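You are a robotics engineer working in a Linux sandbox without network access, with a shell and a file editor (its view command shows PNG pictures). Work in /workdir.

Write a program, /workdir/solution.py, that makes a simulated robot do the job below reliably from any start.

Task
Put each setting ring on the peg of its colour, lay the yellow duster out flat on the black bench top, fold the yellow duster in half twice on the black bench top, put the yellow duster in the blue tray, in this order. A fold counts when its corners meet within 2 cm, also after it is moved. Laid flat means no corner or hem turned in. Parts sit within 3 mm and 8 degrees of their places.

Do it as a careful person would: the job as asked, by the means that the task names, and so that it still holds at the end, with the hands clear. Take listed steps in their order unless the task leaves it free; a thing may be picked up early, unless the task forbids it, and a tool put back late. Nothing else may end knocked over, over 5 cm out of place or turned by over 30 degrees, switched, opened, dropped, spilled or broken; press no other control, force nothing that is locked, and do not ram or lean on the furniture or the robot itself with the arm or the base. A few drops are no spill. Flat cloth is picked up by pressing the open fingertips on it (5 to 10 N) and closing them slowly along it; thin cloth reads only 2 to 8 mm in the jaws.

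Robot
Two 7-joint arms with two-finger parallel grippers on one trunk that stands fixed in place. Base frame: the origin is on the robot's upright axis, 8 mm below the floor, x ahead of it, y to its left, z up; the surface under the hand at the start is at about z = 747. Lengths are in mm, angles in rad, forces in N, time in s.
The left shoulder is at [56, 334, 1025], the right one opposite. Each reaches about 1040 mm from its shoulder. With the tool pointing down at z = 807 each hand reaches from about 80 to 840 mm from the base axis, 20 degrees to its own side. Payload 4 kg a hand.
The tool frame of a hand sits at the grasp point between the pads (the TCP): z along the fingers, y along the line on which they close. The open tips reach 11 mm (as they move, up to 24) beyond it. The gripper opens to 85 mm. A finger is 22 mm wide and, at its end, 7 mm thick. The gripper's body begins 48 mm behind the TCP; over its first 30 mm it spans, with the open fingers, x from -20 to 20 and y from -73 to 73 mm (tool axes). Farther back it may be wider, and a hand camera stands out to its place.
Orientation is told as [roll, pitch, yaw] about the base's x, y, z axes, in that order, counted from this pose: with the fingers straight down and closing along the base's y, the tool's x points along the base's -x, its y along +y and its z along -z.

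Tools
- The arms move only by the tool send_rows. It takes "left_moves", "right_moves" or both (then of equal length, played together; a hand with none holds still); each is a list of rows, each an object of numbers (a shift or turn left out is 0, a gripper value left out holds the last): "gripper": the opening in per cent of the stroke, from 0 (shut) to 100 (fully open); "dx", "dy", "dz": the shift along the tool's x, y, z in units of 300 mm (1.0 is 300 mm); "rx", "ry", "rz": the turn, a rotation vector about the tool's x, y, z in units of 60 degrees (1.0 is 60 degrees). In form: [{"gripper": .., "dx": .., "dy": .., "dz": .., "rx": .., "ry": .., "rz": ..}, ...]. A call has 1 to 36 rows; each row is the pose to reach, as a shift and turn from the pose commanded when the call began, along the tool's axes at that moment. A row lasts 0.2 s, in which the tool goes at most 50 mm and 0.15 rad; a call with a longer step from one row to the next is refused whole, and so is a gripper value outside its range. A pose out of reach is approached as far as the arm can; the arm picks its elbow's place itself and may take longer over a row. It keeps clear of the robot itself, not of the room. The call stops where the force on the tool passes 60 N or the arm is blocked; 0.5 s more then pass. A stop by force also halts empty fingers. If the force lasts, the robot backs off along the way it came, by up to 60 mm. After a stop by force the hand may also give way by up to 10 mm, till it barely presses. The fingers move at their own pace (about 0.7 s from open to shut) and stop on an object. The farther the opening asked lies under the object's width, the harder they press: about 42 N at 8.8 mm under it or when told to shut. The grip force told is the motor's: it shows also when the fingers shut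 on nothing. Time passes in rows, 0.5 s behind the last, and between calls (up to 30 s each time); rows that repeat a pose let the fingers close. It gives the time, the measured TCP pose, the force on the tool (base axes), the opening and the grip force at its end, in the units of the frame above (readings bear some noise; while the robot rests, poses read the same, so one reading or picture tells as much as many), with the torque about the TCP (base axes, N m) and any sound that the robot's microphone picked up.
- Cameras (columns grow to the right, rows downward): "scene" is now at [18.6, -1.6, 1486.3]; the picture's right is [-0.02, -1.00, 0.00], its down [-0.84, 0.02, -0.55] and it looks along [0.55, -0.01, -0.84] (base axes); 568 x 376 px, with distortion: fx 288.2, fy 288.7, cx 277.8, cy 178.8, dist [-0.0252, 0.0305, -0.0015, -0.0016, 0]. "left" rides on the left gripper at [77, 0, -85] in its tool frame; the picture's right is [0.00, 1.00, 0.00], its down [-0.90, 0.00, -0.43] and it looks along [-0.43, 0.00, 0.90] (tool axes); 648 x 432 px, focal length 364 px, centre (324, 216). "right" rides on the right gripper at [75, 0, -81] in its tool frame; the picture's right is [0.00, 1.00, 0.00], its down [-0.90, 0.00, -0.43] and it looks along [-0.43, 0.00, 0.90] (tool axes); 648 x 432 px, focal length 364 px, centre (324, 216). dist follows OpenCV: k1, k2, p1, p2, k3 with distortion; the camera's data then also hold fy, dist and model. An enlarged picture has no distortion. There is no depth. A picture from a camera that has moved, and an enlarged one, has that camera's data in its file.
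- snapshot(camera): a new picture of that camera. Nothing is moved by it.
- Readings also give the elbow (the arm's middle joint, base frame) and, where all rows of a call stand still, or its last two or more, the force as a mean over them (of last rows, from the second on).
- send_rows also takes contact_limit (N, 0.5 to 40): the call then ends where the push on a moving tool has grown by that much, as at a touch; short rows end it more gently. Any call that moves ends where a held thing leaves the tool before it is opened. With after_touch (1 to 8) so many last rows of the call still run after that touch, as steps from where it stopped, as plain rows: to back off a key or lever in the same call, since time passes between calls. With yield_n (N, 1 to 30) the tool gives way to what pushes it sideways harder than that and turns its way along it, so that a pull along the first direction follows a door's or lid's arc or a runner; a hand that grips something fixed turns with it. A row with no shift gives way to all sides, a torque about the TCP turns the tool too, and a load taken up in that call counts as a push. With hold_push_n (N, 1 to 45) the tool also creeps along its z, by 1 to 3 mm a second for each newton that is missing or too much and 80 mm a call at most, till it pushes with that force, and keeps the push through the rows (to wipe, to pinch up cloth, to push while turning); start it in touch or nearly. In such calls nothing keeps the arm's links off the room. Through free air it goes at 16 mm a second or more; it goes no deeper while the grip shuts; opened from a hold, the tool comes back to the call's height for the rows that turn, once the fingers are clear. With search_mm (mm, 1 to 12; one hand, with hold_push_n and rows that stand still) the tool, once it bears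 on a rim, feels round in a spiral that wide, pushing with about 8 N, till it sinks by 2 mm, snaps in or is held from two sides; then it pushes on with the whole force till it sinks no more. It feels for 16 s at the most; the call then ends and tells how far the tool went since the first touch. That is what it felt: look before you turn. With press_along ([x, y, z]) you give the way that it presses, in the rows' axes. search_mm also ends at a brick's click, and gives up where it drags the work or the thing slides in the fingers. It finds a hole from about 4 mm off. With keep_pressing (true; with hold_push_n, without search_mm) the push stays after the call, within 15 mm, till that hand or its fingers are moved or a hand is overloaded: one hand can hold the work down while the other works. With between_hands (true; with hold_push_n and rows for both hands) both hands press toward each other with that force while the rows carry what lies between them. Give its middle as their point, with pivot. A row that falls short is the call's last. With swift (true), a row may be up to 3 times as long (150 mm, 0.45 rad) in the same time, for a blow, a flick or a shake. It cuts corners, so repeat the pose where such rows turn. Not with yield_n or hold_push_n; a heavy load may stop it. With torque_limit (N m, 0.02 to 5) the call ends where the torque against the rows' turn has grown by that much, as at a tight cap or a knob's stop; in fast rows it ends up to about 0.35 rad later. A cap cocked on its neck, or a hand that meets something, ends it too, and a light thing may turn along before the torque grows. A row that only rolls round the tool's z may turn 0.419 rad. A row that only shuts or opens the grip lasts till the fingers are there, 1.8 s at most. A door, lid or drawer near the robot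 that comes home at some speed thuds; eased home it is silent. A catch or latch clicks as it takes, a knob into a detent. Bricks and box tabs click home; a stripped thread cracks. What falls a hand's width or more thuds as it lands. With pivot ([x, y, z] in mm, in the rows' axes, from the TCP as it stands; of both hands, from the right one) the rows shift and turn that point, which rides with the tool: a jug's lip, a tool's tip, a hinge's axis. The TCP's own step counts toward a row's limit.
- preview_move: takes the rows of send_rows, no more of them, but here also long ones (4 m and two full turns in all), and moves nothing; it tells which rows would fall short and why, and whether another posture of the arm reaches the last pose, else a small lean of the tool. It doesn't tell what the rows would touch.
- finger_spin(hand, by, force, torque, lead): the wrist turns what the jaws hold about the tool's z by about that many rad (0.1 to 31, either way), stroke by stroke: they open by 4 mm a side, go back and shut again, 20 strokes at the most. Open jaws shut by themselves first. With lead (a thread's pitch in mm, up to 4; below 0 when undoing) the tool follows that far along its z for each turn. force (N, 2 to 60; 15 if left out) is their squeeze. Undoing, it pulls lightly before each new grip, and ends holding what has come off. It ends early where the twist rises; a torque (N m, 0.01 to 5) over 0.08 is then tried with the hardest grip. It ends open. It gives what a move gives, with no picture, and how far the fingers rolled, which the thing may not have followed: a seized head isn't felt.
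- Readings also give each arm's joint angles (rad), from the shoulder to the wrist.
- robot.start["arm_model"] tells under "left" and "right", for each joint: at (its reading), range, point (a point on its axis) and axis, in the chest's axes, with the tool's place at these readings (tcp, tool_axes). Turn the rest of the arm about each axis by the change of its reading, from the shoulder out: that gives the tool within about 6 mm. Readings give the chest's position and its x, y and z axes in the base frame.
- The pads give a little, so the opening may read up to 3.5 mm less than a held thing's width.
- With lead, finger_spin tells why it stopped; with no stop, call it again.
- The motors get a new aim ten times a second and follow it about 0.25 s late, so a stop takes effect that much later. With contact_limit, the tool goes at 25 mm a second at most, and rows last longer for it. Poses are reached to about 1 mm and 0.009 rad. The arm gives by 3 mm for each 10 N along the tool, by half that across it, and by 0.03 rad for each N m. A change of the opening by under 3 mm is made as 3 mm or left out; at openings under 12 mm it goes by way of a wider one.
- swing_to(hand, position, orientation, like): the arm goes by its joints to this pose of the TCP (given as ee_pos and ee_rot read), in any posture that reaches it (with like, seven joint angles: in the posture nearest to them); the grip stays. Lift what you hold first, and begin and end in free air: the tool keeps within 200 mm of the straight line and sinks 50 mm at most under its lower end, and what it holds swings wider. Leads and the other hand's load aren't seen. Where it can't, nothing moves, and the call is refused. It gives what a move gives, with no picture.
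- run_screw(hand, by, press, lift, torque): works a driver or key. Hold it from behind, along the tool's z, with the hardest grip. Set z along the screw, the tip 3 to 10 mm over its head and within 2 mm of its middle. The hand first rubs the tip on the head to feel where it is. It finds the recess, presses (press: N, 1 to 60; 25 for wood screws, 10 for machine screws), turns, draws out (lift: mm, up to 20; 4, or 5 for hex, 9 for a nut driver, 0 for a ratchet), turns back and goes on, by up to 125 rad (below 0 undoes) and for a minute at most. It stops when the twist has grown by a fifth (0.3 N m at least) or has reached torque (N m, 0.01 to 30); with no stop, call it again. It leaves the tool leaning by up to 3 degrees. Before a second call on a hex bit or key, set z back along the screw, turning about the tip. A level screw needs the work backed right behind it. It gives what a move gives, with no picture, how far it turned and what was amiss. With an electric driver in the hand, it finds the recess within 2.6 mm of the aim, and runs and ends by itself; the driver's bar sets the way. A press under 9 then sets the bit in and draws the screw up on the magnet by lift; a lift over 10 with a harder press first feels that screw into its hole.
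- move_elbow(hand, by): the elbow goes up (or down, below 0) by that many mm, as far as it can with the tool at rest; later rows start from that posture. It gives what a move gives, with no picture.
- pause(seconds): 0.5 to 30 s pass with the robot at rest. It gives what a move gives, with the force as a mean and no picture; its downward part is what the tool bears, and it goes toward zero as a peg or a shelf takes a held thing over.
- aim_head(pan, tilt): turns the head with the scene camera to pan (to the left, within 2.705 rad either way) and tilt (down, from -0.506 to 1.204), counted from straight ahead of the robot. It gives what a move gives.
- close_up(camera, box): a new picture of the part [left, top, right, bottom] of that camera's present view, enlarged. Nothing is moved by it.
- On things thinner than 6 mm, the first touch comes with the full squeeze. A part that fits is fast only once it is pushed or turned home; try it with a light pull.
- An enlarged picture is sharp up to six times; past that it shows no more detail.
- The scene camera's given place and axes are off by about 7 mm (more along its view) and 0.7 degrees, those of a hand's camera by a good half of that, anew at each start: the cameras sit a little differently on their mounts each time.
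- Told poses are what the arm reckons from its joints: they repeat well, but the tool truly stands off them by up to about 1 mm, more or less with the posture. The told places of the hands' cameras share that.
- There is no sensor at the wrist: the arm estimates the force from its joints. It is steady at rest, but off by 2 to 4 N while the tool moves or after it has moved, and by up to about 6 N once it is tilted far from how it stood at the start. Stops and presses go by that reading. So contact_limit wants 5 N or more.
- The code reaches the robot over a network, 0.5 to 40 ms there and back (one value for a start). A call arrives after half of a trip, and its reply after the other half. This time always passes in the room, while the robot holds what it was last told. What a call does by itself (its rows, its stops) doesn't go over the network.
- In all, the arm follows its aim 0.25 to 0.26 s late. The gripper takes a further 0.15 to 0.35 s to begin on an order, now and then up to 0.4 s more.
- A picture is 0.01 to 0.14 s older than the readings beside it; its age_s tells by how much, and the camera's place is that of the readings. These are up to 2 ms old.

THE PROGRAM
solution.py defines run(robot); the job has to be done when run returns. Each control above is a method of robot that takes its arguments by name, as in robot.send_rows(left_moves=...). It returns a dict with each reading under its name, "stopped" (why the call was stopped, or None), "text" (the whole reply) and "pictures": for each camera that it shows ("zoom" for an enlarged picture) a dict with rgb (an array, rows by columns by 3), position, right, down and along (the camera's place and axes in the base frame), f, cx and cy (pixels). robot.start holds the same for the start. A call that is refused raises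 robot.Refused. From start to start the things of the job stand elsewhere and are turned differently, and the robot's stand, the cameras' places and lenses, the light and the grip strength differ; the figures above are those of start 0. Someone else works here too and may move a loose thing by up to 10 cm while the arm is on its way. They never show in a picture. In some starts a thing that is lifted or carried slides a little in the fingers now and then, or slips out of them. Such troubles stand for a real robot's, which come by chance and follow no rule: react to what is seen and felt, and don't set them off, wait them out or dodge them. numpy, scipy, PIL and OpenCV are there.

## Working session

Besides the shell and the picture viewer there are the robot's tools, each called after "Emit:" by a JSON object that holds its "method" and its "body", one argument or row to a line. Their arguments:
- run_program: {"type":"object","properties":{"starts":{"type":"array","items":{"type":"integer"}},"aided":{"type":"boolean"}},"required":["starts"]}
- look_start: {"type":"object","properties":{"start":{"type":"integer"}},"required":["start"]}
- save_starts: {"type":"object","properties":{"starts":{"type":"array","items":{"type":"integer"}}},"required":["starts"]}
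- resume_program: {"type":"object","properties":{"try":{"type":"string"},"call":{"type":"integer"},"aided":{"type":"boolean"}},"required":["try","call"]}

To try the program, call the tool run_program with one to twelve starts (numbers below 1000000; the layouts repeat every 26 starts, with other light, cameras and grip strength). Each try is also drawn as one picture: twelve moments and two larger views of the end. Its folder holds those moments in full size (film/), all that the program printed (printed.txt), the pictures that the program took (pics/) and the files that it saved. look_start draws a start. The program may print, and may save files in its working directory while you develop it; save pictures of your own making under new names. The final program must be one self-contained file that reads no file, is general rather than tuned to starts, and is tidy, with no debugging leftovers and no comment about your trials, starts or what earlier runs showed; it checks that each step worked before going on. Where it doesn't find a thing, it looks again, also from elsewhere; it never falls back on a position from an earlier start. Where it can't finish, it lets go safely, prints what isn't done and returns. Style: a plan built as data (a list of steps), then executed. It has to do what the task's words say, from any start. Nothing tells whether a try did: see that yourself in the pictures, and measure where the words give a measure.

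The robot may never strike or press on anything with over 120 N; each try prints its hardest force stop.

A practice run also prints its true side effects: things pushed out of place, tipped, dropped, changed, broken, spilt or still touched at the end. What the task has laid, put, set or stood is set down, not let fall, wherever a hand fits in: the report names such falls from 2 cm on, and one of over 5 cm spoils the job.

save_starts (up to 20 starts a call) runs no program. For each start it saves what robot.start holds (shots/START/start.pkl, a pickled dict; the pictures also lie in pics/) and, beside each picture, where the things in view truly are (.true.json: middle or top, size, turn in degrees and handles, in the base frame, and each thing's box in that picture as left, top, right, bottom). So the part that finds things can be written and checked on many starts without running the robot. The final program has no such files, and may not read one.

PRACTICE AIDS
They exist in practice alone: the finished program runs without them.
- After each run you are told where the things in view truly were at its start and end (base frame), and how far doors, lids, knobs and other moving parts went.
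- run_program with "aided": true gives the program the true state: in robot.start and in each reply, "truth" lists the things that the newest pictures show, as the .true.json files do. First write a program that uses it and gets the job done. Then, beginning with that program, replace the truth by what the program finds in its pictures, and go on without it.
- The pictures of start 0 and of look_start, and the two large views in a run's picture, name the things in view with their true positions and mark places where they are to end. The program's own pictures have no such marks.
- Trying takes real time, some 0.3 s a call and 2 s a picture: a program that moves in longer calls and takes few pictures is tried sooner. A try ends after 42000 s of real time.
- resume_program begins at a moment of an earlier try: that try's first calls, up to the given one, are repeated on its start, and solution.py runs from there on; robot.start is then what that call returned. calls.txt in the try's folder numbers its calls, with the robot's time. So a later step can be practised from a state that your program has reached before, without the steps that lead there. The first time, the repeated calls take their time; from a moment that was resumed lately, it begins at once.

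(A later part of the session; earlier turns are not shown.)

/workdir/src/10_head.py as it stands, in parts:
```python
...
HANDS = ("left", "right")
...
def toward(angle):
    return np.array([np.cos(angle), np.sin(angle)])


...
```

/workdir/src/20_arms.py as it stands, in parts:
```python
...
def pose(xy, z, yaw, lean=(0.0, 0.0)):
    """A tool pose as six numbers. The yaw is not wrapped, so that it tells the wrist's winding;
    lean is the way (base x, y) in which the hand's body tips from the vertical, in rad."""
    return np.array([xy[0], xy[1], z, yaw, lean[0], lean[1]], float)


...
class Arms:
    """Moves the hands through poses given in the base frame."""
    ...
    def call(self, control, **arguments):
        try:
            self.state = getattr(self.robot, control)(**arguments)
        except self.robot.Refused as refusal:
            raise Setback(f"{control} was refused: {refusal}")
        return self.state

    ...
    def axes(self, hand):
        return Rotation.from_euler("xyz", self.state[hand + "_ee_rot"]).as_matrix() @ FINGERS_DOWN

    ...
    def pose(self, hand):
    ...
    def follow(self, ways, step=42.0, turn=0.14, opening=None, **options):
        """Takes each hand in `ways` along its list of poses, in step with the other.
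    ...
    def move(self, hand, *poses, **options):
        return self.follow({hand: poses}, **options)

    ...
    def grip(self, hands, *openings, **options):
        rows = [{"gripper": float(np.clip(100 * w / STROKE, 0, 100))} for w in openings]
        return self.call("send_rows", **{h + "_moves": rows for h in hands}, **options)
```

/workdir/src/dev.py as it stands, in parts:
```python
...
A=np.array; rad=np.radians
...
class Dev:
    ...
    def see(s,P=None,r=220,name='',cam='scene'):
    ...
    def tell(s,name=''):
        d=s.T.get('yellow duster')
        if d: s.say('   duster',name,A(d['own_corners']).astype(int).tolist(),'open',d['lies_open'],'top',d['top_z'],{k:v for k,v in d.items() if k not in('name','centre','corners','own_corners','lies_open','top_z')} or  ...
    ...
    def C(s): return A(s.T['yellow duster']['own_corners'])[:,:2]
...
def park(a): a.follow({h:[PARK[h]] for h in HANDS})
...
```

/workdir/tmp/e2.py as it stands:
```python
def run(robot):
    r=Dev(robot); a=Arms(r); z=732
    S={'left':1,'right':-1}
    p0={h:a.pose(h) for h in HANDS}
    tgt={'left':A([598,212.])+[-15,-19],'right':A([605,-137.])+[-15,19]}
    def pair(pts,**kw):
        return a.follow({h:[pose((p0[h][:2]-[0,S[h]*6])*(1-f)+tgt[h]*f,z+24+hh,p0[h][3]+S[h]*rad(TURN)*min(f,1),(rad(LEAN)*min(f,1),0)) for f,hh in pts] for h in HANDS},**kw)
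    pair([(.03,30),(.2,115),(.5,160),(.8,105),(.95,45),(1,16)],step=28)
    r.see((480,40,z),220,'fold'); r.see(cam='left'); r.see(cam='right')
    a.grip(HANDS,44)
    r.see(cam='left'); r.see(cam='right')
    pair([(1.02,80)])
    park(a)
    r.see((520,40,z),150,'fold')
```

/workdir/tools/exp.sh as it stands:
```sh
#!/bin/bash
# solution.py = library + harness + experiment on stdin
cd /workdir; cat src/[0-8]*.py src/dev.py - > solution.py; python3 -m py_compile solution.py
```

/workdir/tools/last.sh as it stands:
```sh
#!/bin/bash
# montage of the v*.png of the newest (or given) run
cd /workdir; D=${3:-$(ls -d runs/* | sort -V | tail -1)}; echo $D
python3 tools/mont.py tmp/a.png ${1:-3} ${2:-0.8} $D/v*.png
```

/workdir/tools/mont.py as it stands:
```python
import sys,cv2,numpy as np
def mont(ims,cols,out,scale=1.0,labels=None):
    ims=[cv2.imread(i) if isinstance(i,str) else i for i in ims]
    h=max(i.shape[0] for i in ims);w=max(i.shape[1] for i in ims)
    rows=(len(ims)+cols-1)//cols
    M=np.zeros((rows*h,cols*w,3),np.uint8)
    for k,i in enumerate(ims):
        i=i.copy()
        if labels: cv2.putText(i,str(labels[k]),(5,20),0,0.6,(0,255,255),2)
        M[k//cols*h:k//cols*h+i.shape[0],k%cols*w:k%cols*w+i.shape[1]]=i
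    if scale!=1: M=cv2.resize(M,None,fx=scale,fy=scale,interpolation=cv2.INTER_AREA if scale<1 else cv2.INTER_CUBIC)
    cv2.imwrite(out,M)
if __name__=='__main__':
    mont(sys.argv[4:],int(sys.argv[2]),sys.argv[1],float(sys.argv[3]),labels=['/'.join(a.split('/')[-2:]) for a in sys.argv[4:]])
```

Emit:
{"method": "resume_program", "body": {
  "try": "011_start3",
  "call": 45,
  "aided": true
}}

```text
start 3: the program ran to its end; ended at 109 s after 11 calls; force stops 0; side effects: none; picture: runs/012_start3/film.png
truly, at the start (base frame, mm): wooden peg stand middle [649.0, 282.0, 751.0], turned 119.0 degrees; white-banded setting ring middle [493.0, 508.0, 739.0], turned 89.0 degrees; blue-banded setting ring middle [476.0, 345.0, 739.0], turned 65.0 degrees; green-banded setting ring middle [618.0, 474.0, 739.0], turned 40.0 degrees; red-banded setting ring middle [414.0, 344.0, 739.0], turned 134.0 degrees; yellow duster middle [741.0, -23.0, 754.0], its own corners [[682.0, 19.0, 733.0], [662.0, -119.0, 733.0], [776.0, 4.0, 793.0], [758.0, 110.0, 733.0]], 20% lying open; black bench top top [639.0, 21.0, 732.0], turned -92.0 degrees; tray top [576.0, -284.0, 736.0], turned -91.0 degrees; blue tray middle [576.0, -284.0, 745.0], turned -91.0 degrees
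truly, at the end (base frame, mm): wooden peg stand middle [649.0, 282.0, 751.0], turned 119.0 degrees; white-banded setting ring middle [493.0, 508.0, 739.0], turned 89.0 degrees; blue-banded setting ring middle [476.0, 345.0, 739.0], turned 65.0 degrees; green-banded setting ring middle [618.0, 474.0, 739.0], turned 40.0 degrees; red-banded setting ring middle [414.0, 344.0, 739.0], turned 134.0 degrees; yellow duster middle [523.0, 37.0, 735.0], its own corners [[616.0, 203.0, 741.0], [591.0, -119.0, 748.0], [600.0, -135.0, 735.0], [598.0, 211.0, 733.0]], 50% lying open; black bench top top [639.0, 21.0, 732.0], turned -92.0 degrees; tray top [576.0, -284.0, 736.0], turned -91.0 degrees; blue tray middle [576.0, -284.0, 745.0], turned -91.0 degrees
>> 1 send_ 19 21s t101.1 | l [581.2, 195.6, 770.5] y-44 F[0.0, 0.5, 0.3] w2.1 e277 j-2.7 | r [588.1, -119.7, 768.2] y46 F[1.5, 0.9, 0.1] w2.3 e-72 j-2.1
   duster fold [[584, 192, 747], [588, -120, 744], [599, -134, 740], [598, 210, 733]] open 0.47 top 757.0 
   duster  [[584, 192, 747], [588, -120, 744], [599, -134, 740], [598, 210, 733]] open 0.47 top 757.0 
   duster  [[584, 192, 747], [588, -120, 744], [599, -134, 740], [598, 210, 733]] open 0.47 top 757.0 
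>> 6 send_ 1 5s t102.7 | l [581.6, 195.6, 770.4] y-44 F[-0.01, 1.51, 0.74] w44.3 e274 j-2.7 | r [588.2, -120.9, 768.1] y46 F[1.12, 1.15, -0.08] w44.3 e-73 j-2.1
   duster  [[568, 175, 745], [591, -119, 748], [600, -135, 735], [598, 210, 733]] open 0.49 top 760.0 
   duster  [[568, 175, 745], [591, -119, 748], [600, -135, 735], [598, 210, 733]] open 0.49 top 760.0 
>> 9 send_ 2 2s t104.5 | l [589.2, 193.8, 835.8] y-44 F[-0.1, 1.4, 0.5] w44.3 e284 j-2.7 | r [596.5, -118.7, 834.3] y46 F[0.8, -0.5, 0.7] w44.3 e-84 j-2.2
>> 10 send_ 17 2s t109.3 | l [331.0, 400.3, 1029.7] y180 F[-1.2, 0.6, 0.6] w44.3 e322 j0.3 | r [330.5, -399.2, 1030.6] y-180 F[1.3, 0.6, 0.4] w44.3 e-350 j0.2
   duster fold [[616, 203, 741], [591, -119, 748], [600, -135, 735], [598, 211, 733]] open 0.5 top 748.0
```

```bash
cd /workdir; (echo "TURN=20;LEAN=0"; cat tmp/e2.py) | tools/exp.sh
```

```text
(no output)
```

Emit:
{"method": "resume_program", "body": {
  "try": "011_start3",
  "call": 45,
  "aided": true
}}

```text
start 3: the program ran to its end; ended at 107 s after 11 calls; force stops 0; side effects: none; picture: runs/013_start3/film.png
truly, at the start (base frame, mm): wooden peg stand middle [649.0, 282.0, 751.0], turned 119.0 degrees; white-banded setting ring middle [493.0, 508.0, 739.0], turned 89.0 degrees; blue-banded setting ring middle [476.0, 345.0, 739.0], turned 65.0 degrees; green-banded setting ring middle [618.0, 474.0, 739.0], turned 40.0 degrees; red-banded setting ring middle [414.0, 344.0, 739.0], turned 134.0 degrees; yellow duster middle [741.0, -23.0, 754.0], its own corners [[682.0, 19.0, 733.0], [662.0, -119.0, 733.0], [776.0, 4.0, 793.0], [758.0, 110.0, 733.0]], 20% lying open; black bench top top [639.0, 21.0, 732.0], turned -92.0 degrees; tray top [576.0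, -284.0, 736.0], turned -91.0 degrees; blue tray middle [576.0, -284.0, 745.0], turned -91.0 degrees
truly, at the end (base frame, mm): wooden peg stand middle [649.0, 282.0, 751.0], turned 119.0 degrees; white-banded setting ring middle [493.0, 508.0, 739.0], turned 89.0 degrees; blue-banded setting ring middle [476.0, 345.0, 739.0], turned 65.0 degrees; green-banded setting ring middle [618.0, 474.0, 739.0], turned 40.0 degrees; red-banded setting ring middle [414.0, 344.0, 739.0], turned 134.0 degrees; yellow duster middle [538.0, 34.0, 735.0], its own corners [[570.0, 208.0, 746.0], [598.0, -117.0, 736.0], [629.0, -126.0, 735.0], [592.0, 209.0, 733.0]], 46% lying open; black bench top top [639.0, 21.0, 732.0], turned -92.0 degrees; tray top [576.0, -284.0, 736.0], turned -91.0 degrees; blue tray middle [576.0, -284.0, 745.0], turned -91.0 degrees
>> 1 send_ 19 17s t100.5 | l [581.5, 195.7, 770.6] y-114 F[0.6, 0.3, 0.9] w2.1 e325 j-1.7 | r [588.9, -120.1, 767.8] y116 F[0.8, 1.6, 0.6] w2.3 e-115 j-1.1
   duster fold [[580, 193, 747], [589, -122, 743], [614, -134, 735], [594, 210, 733]] open 0.46 top 755.0 
   duster  [[580, 193, 747], [589, -122, 743], [614, -134, 735], [594, 210, 733]] open 0.46 top 755.0 
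   duster  [[580, 193, 747], [589, -122, 743], [614, -134, 735], [594, 210, 733]] open 0.46 top 755.0 
>> 6 send_ 1 4s t101.9 | l [581.6, 195.9, 770.8] y-114 F[0.55, 1.42, 0.42] w44.3 e325 j-1.7 | r [589.1, -120.3, 767.9] y116 F[1.01, 1.09, 0.79] w44.3 e-115 j-1.1
   duster  [[570, 208, 746], [599, -117, 736], [629, -126, 735], [592, 209, 733]] open 0.46 top 754.0 
   duster  [[570, 208, 746], [599, -117, 736], [629, -126, 735], [592, 209, 733]] open 0.46 top 754.0 
>> 9 send_ 2 3s t103.6 | l [589.8, 193.2, 835.6] y-114 F[0.5, 1.4, 0.9] w44.3 e331 j-1.7 | r [595.6, -118.2, 834.7] y116 F[0.9, 0.4, -0.2] w44.3 e-126 j-1.1
>> 10 send_ 11 2s t106.7 | l [331.4, 400.5, 1031.6] y180 F[1.5, 1.0, 0.8] w44.3 e319 j0.3 | r [331.1, -401.2, 1030.8] y-180 F[0.0, 0.9, 1.4] w44.3 e-346 j0.2
   duster fold [[570, 208, 746], [598, -117, 736], [629, -126, 735], [592, 209, 733]] open 0.46 top 754.0
```

```bash
cd /workdir; python3 tools/mont.py tmp/a.png 3 0.7 runs/012*/v*.png runs/013*/v*.png
```

```text
(no output)
```

View /workdir/tmp/a.png

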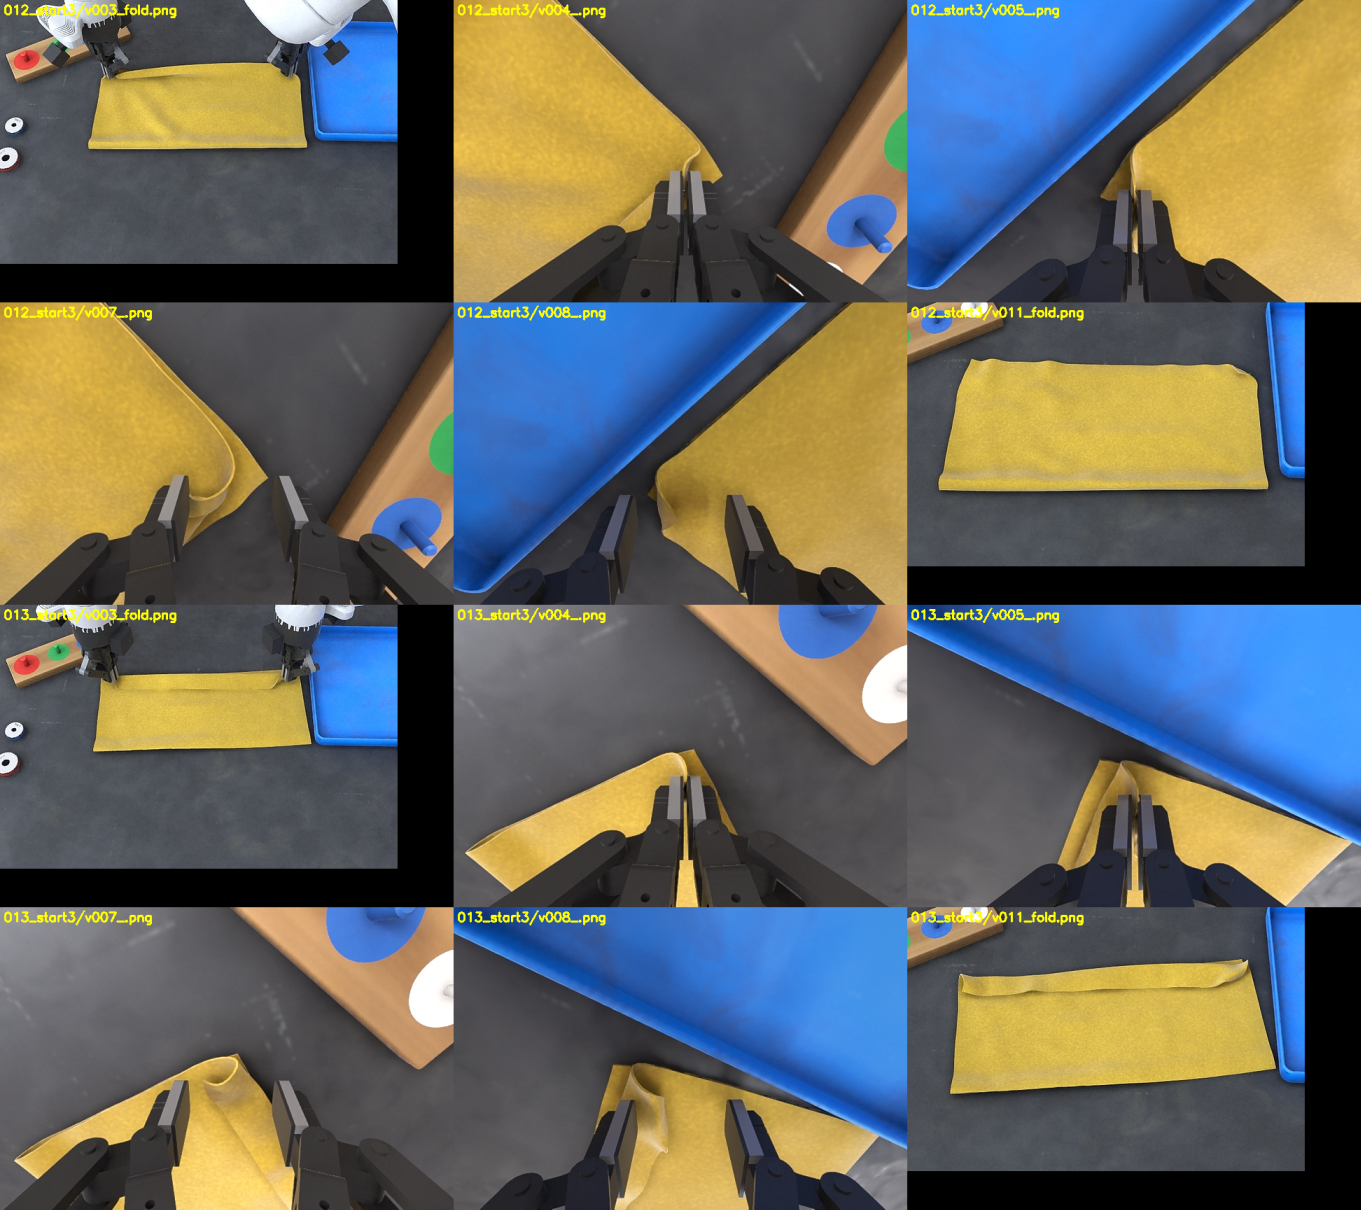

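```bash
cd /workdir; ls runs src tools; python3 tools/mont.py tmp/a.png 2 1.4 runs/012*/v011*.png runs/012*/v008*.png runs/011*/v015*.png runs/012*/v007*.png
```

```text
runs:
002_start0
003_start0
004_start0
005_start0
006_start3
007_start3
008_start3
009_start3
010_start3
011_start3
012_start3
013_start3

src:
10_head.py
20_arms.py
base0.py
dev.py

tools:
exp.sh
last.sh
mont.py
```

View /workdir/tmp/a.png

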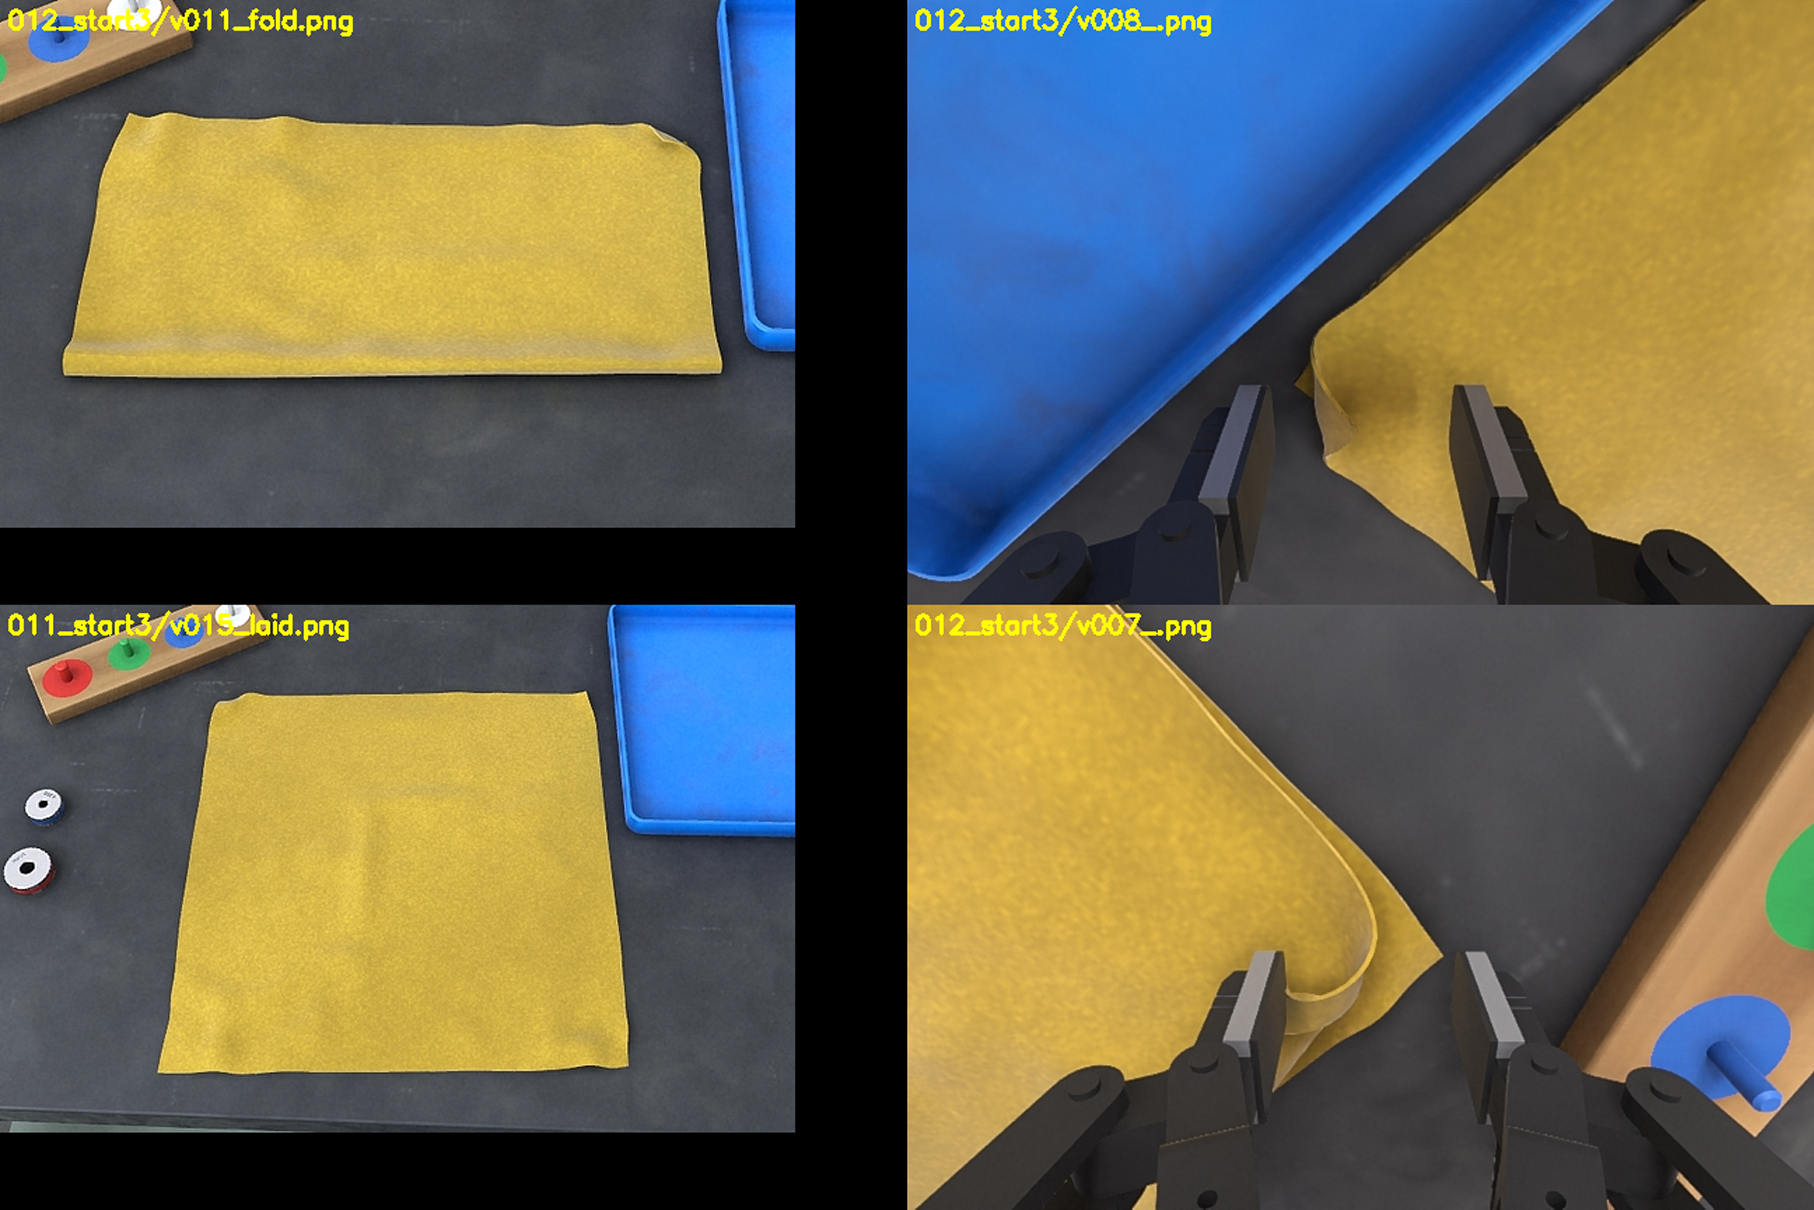

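```bash
cd /workdir; tools/exp.sh <<'E'
def run(robot):
    r=Dev(robot); a=Arms(r); z=732
    r.see((595,-125,z),60,'c')
    a.call('pause',seconds=8); r.see((595,-125,z),60,'c')
    c=A([605,-137.]); d=toward(rad(-45))
    a.move('right',pose(c-d*35,z+110,rad(225)),pose(c-d*35,z+60,rad(225)),opening=0)
    r.see((*c,z),40,'c',cam='right')
    a.move('right',pose(c-d*35,z+29,rad(225)),step=10)
    a.move('right',pose(c+d*5,z+29,rad(225)),step=10)
    r.see((*c,z),40,'c',cam='right')
    a.move('right',pose(c+d*5,z+60,rad(225)),pose(c-d*35,z+60,rad(225)))
    r.see((*c,z),40,'c',cam='right')
    a.move('right',pose(c-d*2,z+60,rad(225)),pose(c-d*2,z+30,rad(225)))
    a.grip(['right'],*[0]*10,hold_push_n=10)
    r.see((*c,z),40,'c',cam='right')
    a.move('right',pose(c-d*2,z+60,rad(225)),pose(c-d*35,z+60,rad(225)))
    r.see((*c,z),40,'c',cam='right')
    park(a); r.see((595,-125,z),60,'c')
E
```

```text
(no output)
```

Emit:
{"method": "resume_program", "body": {
  "try": "012_start3",
  "call": 55,
  "aided": true
}}

```text
start 3: the program ran to its end; ended at 132 s after 23 calls; force stops 0; side effects: none; picture: runs/014_start3/film.png
truly, at the start (base frame, mm): wooden peg stand middle [649.0, 282.0, 751.0], turned 119.0 degrees; white-banded setting ring middle [493.0, 508.0, 739.0], turned 89.0 degrees; blue-banded setting ring middle [476.0, 345.0, 739.0], turned 65.0 degrees; green-banded setting ring middle [618.0, 474.0, 739.0], turned 40.0 degrees; red-banded setting ring middle [414.0, 344.0, 739.0], turned 134.0 degrees; yellow duster middle [741.0, -23.0, 754.0], its own corners [[682.0, 19.0, 733.0], [662.0, -119.0, 733.0], [776.0, 4.0, 793.0], [758.0, 110.0, 733.0]], 20% lying open; black bench top top [639.0, 21.0, 732.0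], turned -92.0 degrees; tray top [576.0, -284.0, 736.0], turned -91.0 degrees; blue tray middle [576.0, -284.0, 745.0], turned -91.0 degrees
truly, at the end (base frame, mm): wooden peg stand middle [649.0, 282.0, 751.0], turned 119.0 degrees; white-banded setting ring middle [493.0, 508.0, 739.0], turned 89.0 degrees; blue-banded setting ring middle [476.0, 345.0, 739.0], turned 65.0 degrees; green-banded setting ring middle [618.0, 474.0, 739.0], turned 40.0 degrees; red-banded setting ring middle [414.0, 344.0, 739.0], turned 134.0 degrees; yellow duster middle [523.0, 37.0, 735.0], its own corners [[616.0, 203.0, 741.0], [601.0, -126.0, 744.0], [601.0, -136.0, 734.0], [598.0, 211.0, 733.0]], 51% lying open; black bench top top [639.0, 21.0, 732.0], turned -92.0 degrees; tray top [576.0, -284.0, 736.0], turned -91.0 degrees; blue tray middle [576.0, -284.0, 745.0], turned -91.0 degrees
   duster c [[616, 203, 741], [591, -119, 748], [600, -135, 735], [598, 211, 733]] open 0.5 top 748.0 
>> 3 pause 0 4s t117.9 | l [330.9, 400.4, 1029.7] y180 F[-1.19, 0.61, 0.6] w44.3 e322 j0.3 | r [330.6, -399.4, 1030.6] y180 F[1.32, 0.59, 0.31] w44.3 e-350 j0.2
   duster c [[616, 203, 741], [591, -119, 748], [600, -135, 735], [598, 211, 733]] open 0.5 top 748.0 
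>> 5 send_ 13 2s t121.1 | r [580.0, -112.2, 792.2] y-135 F[1.4, 0.1, 0.1] w0.0 e-152 j0.6
   duster c [[616, 203, 741], [591, -119, 748], [600, -135, 735], [598, 211, 733]] open 0.5 top 748.0 
>> 8 send_ 4 2s t122.5 | r [580.7, -112.7, 760.7] y-135 F[-0.2, 0.6, 1.5] w0.0 e-150 j0.7
>> 9 send_ 4 4s t123.8 | r [608.8, -140.0, 761.5] y-135 F[1.0, -0.2, -0.3] w0.0 e-165 j0.7
   duster c [[616, 203, 741], [615, -139, 736], [600, -135, 733], [598, 211, 733]] open 0.51 top 748.0 
>> 12 send_ 2 2s t124.8 | r [579.3, -113.0, 791.9] y-135 F[1.0, 0.2, -0.7] w0.0 e-151 j0.6
   duster c [[616, 203, 741], [607, -133, 752], [600, -135, 734], [598, 211, 733]] open 0.5 top 752.0 
>> 15 send_ 2 1s t125.7 | r [604.8, -135.9, 762.4] y-135 F[0.9, -0.3, 0.4] w0.0 e-164 j0.7
>> 16 send_ 10 6s t128.2 | r [605.6, -134.5, 758.7] y-135 F[-0.87, -0.16, 8.77] w0.0 e-164 j0.7
   duster c [[616, 203, 741], [605, -129, 734], [602, -135, 733], [598, 211, 733]] open 0.51 top 748.0 
>> 19 send_ 2 2s t129.3 | r [579.0, -112.4, 785.4] y-135 F[-0.4, -0.2, 0.2] w0.0 e-153 j0.6
   duster c [[616, 203, 741], [601, -126, 744], [601, -136, 734], [598, 211, 733]] open 0.51 top 748.0 
>> 22 send_ 11 2s t132.1 | l [330.0, 400.4, 1029.9] y180 F[0.7, 0.8, 1.0] w44.3 e321 j0.3 | r [328.2, -399.5, 1031.0] y180 F[2.1, 1.6, 0.1] w0.0 e-353 j0.2
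   duster c [[616, 203, 741], [601, -126, 744], [601, -136, 734], [598, 211, 733]] open 0.51 top 748.0
```

```bash
cd /workdir; tools/last.sh 4 0.7
```

```text
runs/014_start3
```

View /workdir/tmp/a.png

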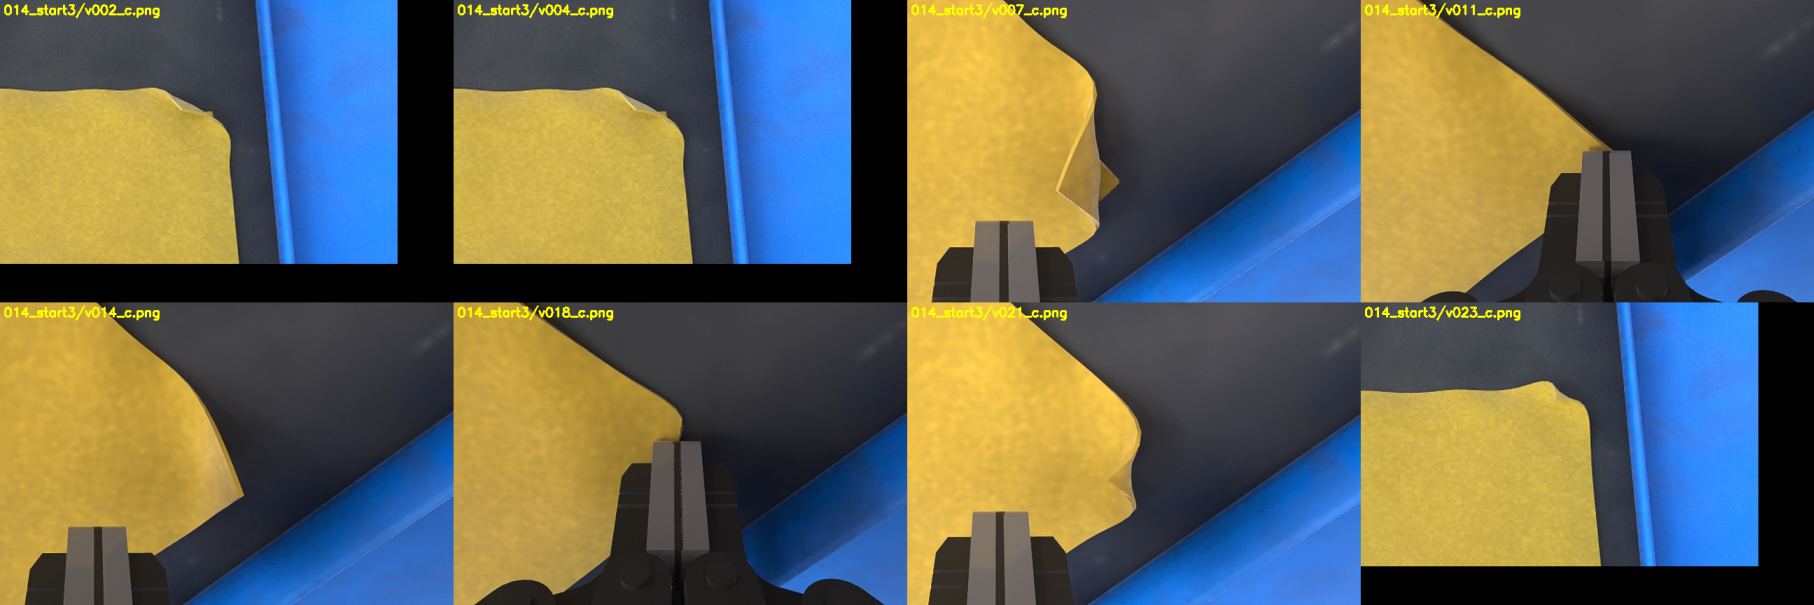

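```bash
cd /workdir; tools/exp.sh <<'E'
def run(robot):
    r=Dev(robot); a=Arms(r); z=732
    c=A([615,-139.]); d=toward(rad(-45))
    for F,n in ((8,5),(8,25),(25,15)):
        a.move('right',pose(c-d*13,z+29,rad(225)),step=10)
        a.grip(['right'],*[0]*n,hold_push_n=F); r.tell()
        a.move('right',pose(c-d*13,z+65,rad(225)),pose(c-d*40,z+65,rad(225)))
        r.see((*c,z),40,'c',cam='right')
        a.move('right',pose(c-d*40,z+29,rad(225)),step=15)
E
```

```text
(no output)
```

Emit:
{"method": "resume_program", "body": {
  "try": "014_start3",
  "call": 64,
  "aided": true
}}

```text
start 3: the program ran to its end; ended at 145 s after 18 calls; force stops 0; side effects: none; picture: runs/015_start3/film.png
truly, at the start (base frame, mm): wooden peg stand middle [649.0, 282.0, 751.0], turned 119.0 degrees; white-banded setting ring middle [493.0, 508.0, 739.0], turned 89.0 degrees; blue-banded setting ring middle [476.0, 345.0, 739.0], turned 65.0 degrees; green-banded setting ring middle [618.0, 474.0, 739.0], turned 40.0 degrees; red-banded setting ring middle [414.0, 344.0, 739.0], turned 134.0 degrees; yellow duster middle [741.0, -23.0, 754.0], its own corners [[682.0, 19.0, 733.0], [662.0, -119.0, 733.0], [776.0, 4.0, 793.0], [758.0, 110.0, 733.0]], 20% lying open; black bench top top [639.0, 21.0, 732.0], turned -92.0 degrees; tray top [576.0, -284.0, 736.0], turned -91.0 degrees; blue tray middle [576.0, -284.0, 745.0], turned -91.0 degrees
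truly, at the end (base frame, mm): wooden peg stand middle [649.0, 282.0, 751.0], turned 119.0 degrees; white-banded setting ring middle [493.0, 508.0, 739.0], turned 89.0 degrees; blue-banded setting ring middle [476.0, 345.0, 739.0], turned 65.0 degrees; green-banded setting ring middle [618.0, 474.0, 739.0], turned 40.0 degrees; red-banded setting ring middle [414.0, 344.0, 739.0], turned 134.0 degrees; yellow duster middle [524.0, 37.0, 735.0], its own corners [[616.0, 203.0, 741.0], [611.0, -133.0, 750.0], [601.0, -136.0, 734.0], [598.0, 211.0, 733.0]], 51% lying open; black bench top top [639.0, 21.0, 732.0], turned -92.0 degrees; tray top [576.0, -284.0, 736.0], turned -91.0 degrees; blue tray middle [576.0, -284.0, 745.0], turned -91.0 degrees
>> 1 send_ 2 2s t124.7 | r [605.3, -129.8, 761.0] y-135 F[1.4, 1.7, -0.9] w0.0 e-156 j0.7
>> 2 send_ 5 7s t126.2 | r [606.8, -129.1, 758.2] y-135 F[-0.97, -0.55, 6.23] w0.0 e-156 j0.7
   duster  [[616, 203, 741], [616, -139, 733], [601, -135, 733], [598, 211, 733]] open 0.51 top 748.0 
>> 3 send_ 2 3s t127.3 | r [585.4, -111.6, 791.3] y-135 F[0.7, 1.0, 0.1] w0.0 e-151 j0.6
   duster c [[616, 203, 741], [609, -134, 751], [600, -136, 734], [598, 211, 733]] open 0.5 top 751.0 
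>> 6 send_ 3 2s t128.4 | r [586.2, -110.8, 760.3] y-135 F[0.7, -0.4, 1.3] w0.0 e-149 j0.7
>> 7 send_ 3 3s t129.6 | r [606.7, -129.1, 761.7] y-135 F[0.8, 1.5, -0.6] w0.0 e-161 j0.7
>> 8 send_ 25 22s t135.1 | r [606.9, -129.2, 758.2] y-135 F[-0.28, 0.01, 7.49] w0.0 e-161 j0.7
   duster  [[616, 203, 741], [616, -139, 733], [601, -136, 733], [598, 211, 733]] open 0.51 top 748.0 
>> 9 send_ 2 3s t136.1 | r [586.3, -111.1, 792.6] y-135 F[0.1, 1.4, 1.1] w0.0 e-156 j0.6
   duster c [[616, 203, 741], [609, -134, 751], [600, -136, 734], [598, 211, 733]] open 0.5 top 751.0 
>> 12 send_ 3 2s t137.3 | r [585.9, -110.9, 760.4] y-135 F[0.3, 0.4, 0.5] w0.0 e-152 j0.6
>> 13 send_ 3 4s t138.4 | r [606.5, -129.4, 761.5] y-135 F[0.5, 0.8, 0.8] w0.0 e-162 j0.7
>> 14 send_ 15 14s t141.9 | r [609.1, -128.6, 757.6] y-135 F[-4.21, -1.16, 21.82] w0.0 e-162 j0.7
   duster  [[616, 203, 741], [618, -138, 733], [603, -135, 732], [598, 211, 733]] open 0.51 top 748.0 
>> 15 send_ 2 3s t143.6 | r [584.0, -112.2, 780.9] y-135 F[0.2, -0.5, 0.0] w0.0 e-159 j0.6
   duster c [[616, 203, 741], [611, -133, 750], [601, -136, 734], [598, 211, 733]] open 0.51 top 750.0 
>> 18 send_ 2 4s t145.3 | r [586.1, -111.0, 761.9] y-135 F[0.3, -0.5, 0.2] w0.0 e-155 j0.6
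```

```bash
cd /workdir; tools/last.sh 4 0.7
```

```text
runs/015_start3
```

View /workdir/tmp/a.png

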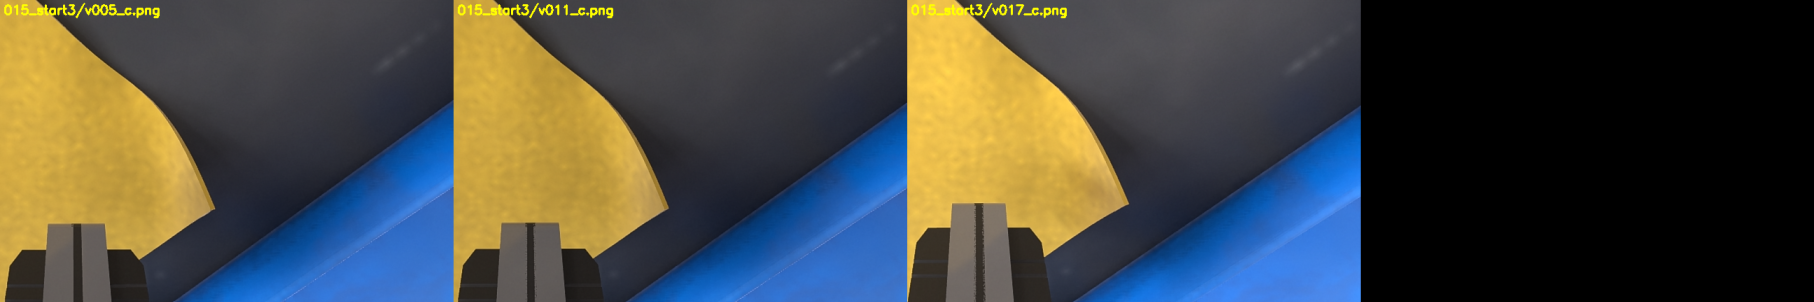

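```bash
cd /workdir; cat >> src/dev.py <<'E'
def ypinch(r,a,G,z,reach,w,force=6,n=6,hover=110,shut=0):
    """G {hand:(tip xy, outward heading, yaw)}; inner pad stays `reach` from the tip"""
    mid={h:c-toward(o)*(reach-w/2) for h,(c,o,y) in G.items()}
    a.follow({h:[pose(mid[h],z+hover,G[h][2]),pose(mid[h],z+45,G[h][2]),pose(mid[h],z+33,G[h][2]),pose(mid[h],z+28,G[h][2])] for h in G},opening=w)
    a.grip(list(G),w,w,w,hold_push_n=force)
    mv={}
    for h,(c,o,y) in G.items():
        d=a.axes(h).T@np.r_[-toward(o),0]; s=np.sign(d[1])
        ws=list(np.linspace(w,shut,n+1)[1:])+[shut]*3
        sh=[0,0]+[(w-max(x,2))/2 for x in ws[:-2]]
        mv[h+'_moves']=[{'gripper':float(x/.85),'dy':float(s*y/300)} for x,y in zip(ws,sh)]
    a.call('send_rows',**mv)
E
cat > tmp/e3.py <<'E'
def run(robot):
    r=Dev(robot); a=Arms(r); z=732; r.see(); C=r.C
    S={'left':1,'right':-1}
    G={'left':(C[0],rad(135),rad(225)),'right':(C[1],rad(225),rad(135))}
    ypinch(r,a,G,z,REACH,W)
    r.see(cam='left'); r.see(cam='right')
    p0={h:a.pose(h) for h in HANDS}
    T={'left':A([600,214.]),'right':A([606,-136.])}; out={h:toward(rad(45*S[h])) for h in HANDS}
    tgt={h:T[h]-out[h]*REACH for h in HANDS}
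    def pair(pts,**kw):
        return a.follow({h:[pose((p0[h][:2])*(1-f)+tgt[h]*f,z+24+hh,p0[h][3]+S[h]*rad(90)*min(f,1)) for f,hh in pts] for h in HANDS},**kw)
    pair([(.03,30),(.2,115),(.5,160),(.8,105),(.95,45),(1,16)],step=28)
    r.see(cam='left'); r.see(cam='right')
    a.grip(HANDS,30); r.tell()
    pair([(1.0,60)])
    r.see(cam='left'); r.see(cam='right')
    yw={h:a.pose(h)[3] for h in HANDS}
    def st(pts,**k): a.follow({h:[pose(T[h]+out[h]*d,z+24+hh,yw[h]) for d,hh in pts] for h in HANDS},**k)
    st([(-REACH-45,40),(-REACH-45,15)],opening=0); st([(-REACH-45,6),(-5,6),(-5,40)],step=14)
    park(a)
    r.see((520,40,z),150,'fold')
E
(echo "REACH=22;W=28"; cat tmp/e3.py) | tools/exp.sh
```

```text
(no output)
```

Emit:
{"method": "resume_program", "body": {
  "try": "011_start3",
  "call": 41,
  "aided": true
}}

```text
start 3: the program ran to its end; ended at 114 s after 17 calls; force stops 0; side effects: none; picture: runs/016_start3/film.png
truly, at the start (base frame, mm): wooden peg stand middle [649.0, 282.0, 751.0], turned 119.0 degrees; white-banded setting ring middle [493.0, 508.0, 739.0], turned 89.0 degrees; blue-banded setting ring middle [476.0, 345.0, 739.0], turned 65.0 degrees; green-banded setting ring middle [618.0, 474.0, 739.0], turned 40.0 degrees; red-banded setting ring middle [414.0, 344.0, 739.0], turned 134.0 degrees; yellow duster middle [741.0, -23.0, 754.0], its own corners [[682.0, 19.0, 733.0], [662.0, -119.0, 733.0], [776.0, 4.0, 793.0], [758.0, 110.0, 733.0]], 20% lying open; black bench top top [639.0, 21.0, 732.0], turned -92.0 degrees; tray top [576.0, -284.0, 736.0], turned -91.0 degrees; blue tray middle [576.0, -284.0, 745.0], turned -91.0 degrees
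truly, at the end (base frame, mm): wooden peg stand middle [649.0, 282.0, 751.0], turned 119.0 degrees; white-banded setting ring middle [493.0, 508.0, 739.0], turned 89.0 degrees; blue-banded setting ring middle [476.0, 345.0, 739.0], turned 65.0 degrees; green-banded setting ring middle [618.0, 474.0, 739.0], turned 40.0 degrees; red-banded setting ring middle [414.0, 344.0, 739.0], turned 134.0 degrees; yellow duster middle [521.0, -4.0, 737.0], its own corners [[363.0, 24.0, 733.0], [622.0, -143.0, 744.0], [654.0, -151.0, 737.0], [595.0, 193.0, 733.0]], 57% lying open; black bench top top [639.0, 21.0, 732.0], turned -92.0 degrees; tray top [576.0, -284.0, 736.0], turned -91.0 degrees; blue tray middle [576.0, -284.0, 745.0], turned -91.0 degrees
   duster  [[250, 212, 733], [257, -139, 733], [605, -133, 740], [597, 210, 733]] open 1.0 top 742.0 
>> 2 send_ 12 5s t90.7 | l [255.3, 206.3, 760.3] y-135 F[0.2, 0.9, 0.0] w27.5 e4 j0.3 | r [263.6, -133.3, 760.1] y135 F[0.9, -0.4, 1.6] w27.5 e-156 j-1.1
>> 3 send_ 3 3s t91.9 | l [255.9, 206.1, 757.8] y-135 F[0.61, 1.4, 4.46] w27.5 e3 j0.3 | r [264.0, -133.3, 757.9] y135 F[0.71, -0.11, 2.01] w27.5 e-156 j-1.1
>> 4 send_ 9 26s t99.4 | l [264.9, 197.2, 758.1] y-135 F[-2.0, 0.7, 9.5] w0.0 e-30 j0.2 | r [272.3, -124.3, 757.9] y135 F[-0.8, -0.9, 3.9] w2.1 e-152 j-1.1
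   duster  [[264, 198, 733], [272, -125, 733], [603, -133, 740], [597, 209, 733]] open 0.98 top 743.0 
   duster  [[264, 198, 733], [272, -125, 733], [603, -133, 740], [597, 209, 733]] open 0.98 top 743.0 
>> 7 send_ 19 24s t104.6 | l [583.9, 198.7, 767.5] y-45 F[0.2, 1.3, -0.2] w0.0 e18 j-1.7 | r [589.9, -120.7, 771.2] y45 F[0.8, 0.9, 0.3] w2.1 e-97 j-2.3
   duster  [[327, 46, 733], [590, -120, 746], [629, -134, 740], [575, 207, 733]] open 0.6 top 763.0 
   duster  [[327, 46, 733], [590, -120, 746], [629, -134, 740], [575, 207, 733]] open 0.6 top 763.0 
>> 10 send_ 1 5s t106.0 | l [583.9, 198.7, 767.5] y-45 F[-0.21, 1.23, 1.0] w30.0 e18 j-1.7 | r [589.8, -120.6, 771.3] y45 F[0.83, 0.79, 0.25] w30.0 e-97 j-2.3
   duster  [[327, 46, 733], [594, -123, 746], [629, -134, 740], [575, 207, 733]] open 0.6 top 762.0 
>> 11 send_ 2 1s t106.9 | l [584.8, 197.9, 816.9] y-45 F[-0.5, 0.3, 0.5] w30.0 e23 j-1.8 | r [590.2, -119.5, 815.7] y45 F[1.5, 0.5, -0.1] w30.0 e-104 j-2.3
   duster  [[327, 46, 733], [594, -123, 746], [629, -134, 740], [575, 207, 733]] open 0.6 top 762.0 
   duster  [[327, 46, 733], [594, -123, 746], [629, -134, 740], [575, 207, 733]] open 0.6 top 762.0 
>> 14 send_ 3 1s t108.2 | l [553.0, 166.5, 770.6] y-45 F[-0.2, 1.2, 0.2] w0.0 e-8 j-1.8 | r [559.0, -89.3, 770.5] y44 F[0.9, 0.6, 0.0] w0.0 e-79 j-2.3
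>> 15 send_ 9 6s t110.5 | l [596.5, 210.5, 796.3] y-45 F[-0.9, 0.4, -1.9] w0.0 e31 j-1.7 | r [602.7, -131.4, 796.8] y45 F[0.8, 0.8, 0.3] w0.0 e-107 j-2.2
>> 16 send_ 17 7s t114.4 | l [329.6, 400.9, 1028.8] y180 F[0.5, 1.1, -0.5] w0.0 e195 j0.8 | r [330.0, -401.2, 1030.0] y180 F[0.6, 1.2, 0.0] w0.0 e-343 j0.2
   duster fold [[363, 24, 733], [622, -143, 744], [654, -151, 737], [595, 193, 733]] open 0.57 top 762.0
```

```bash
cd /workdir; (echo "REACH=48;W=30"; cat tmp/e3.py) | tools/exp.sh
```

```text
(no output)
```

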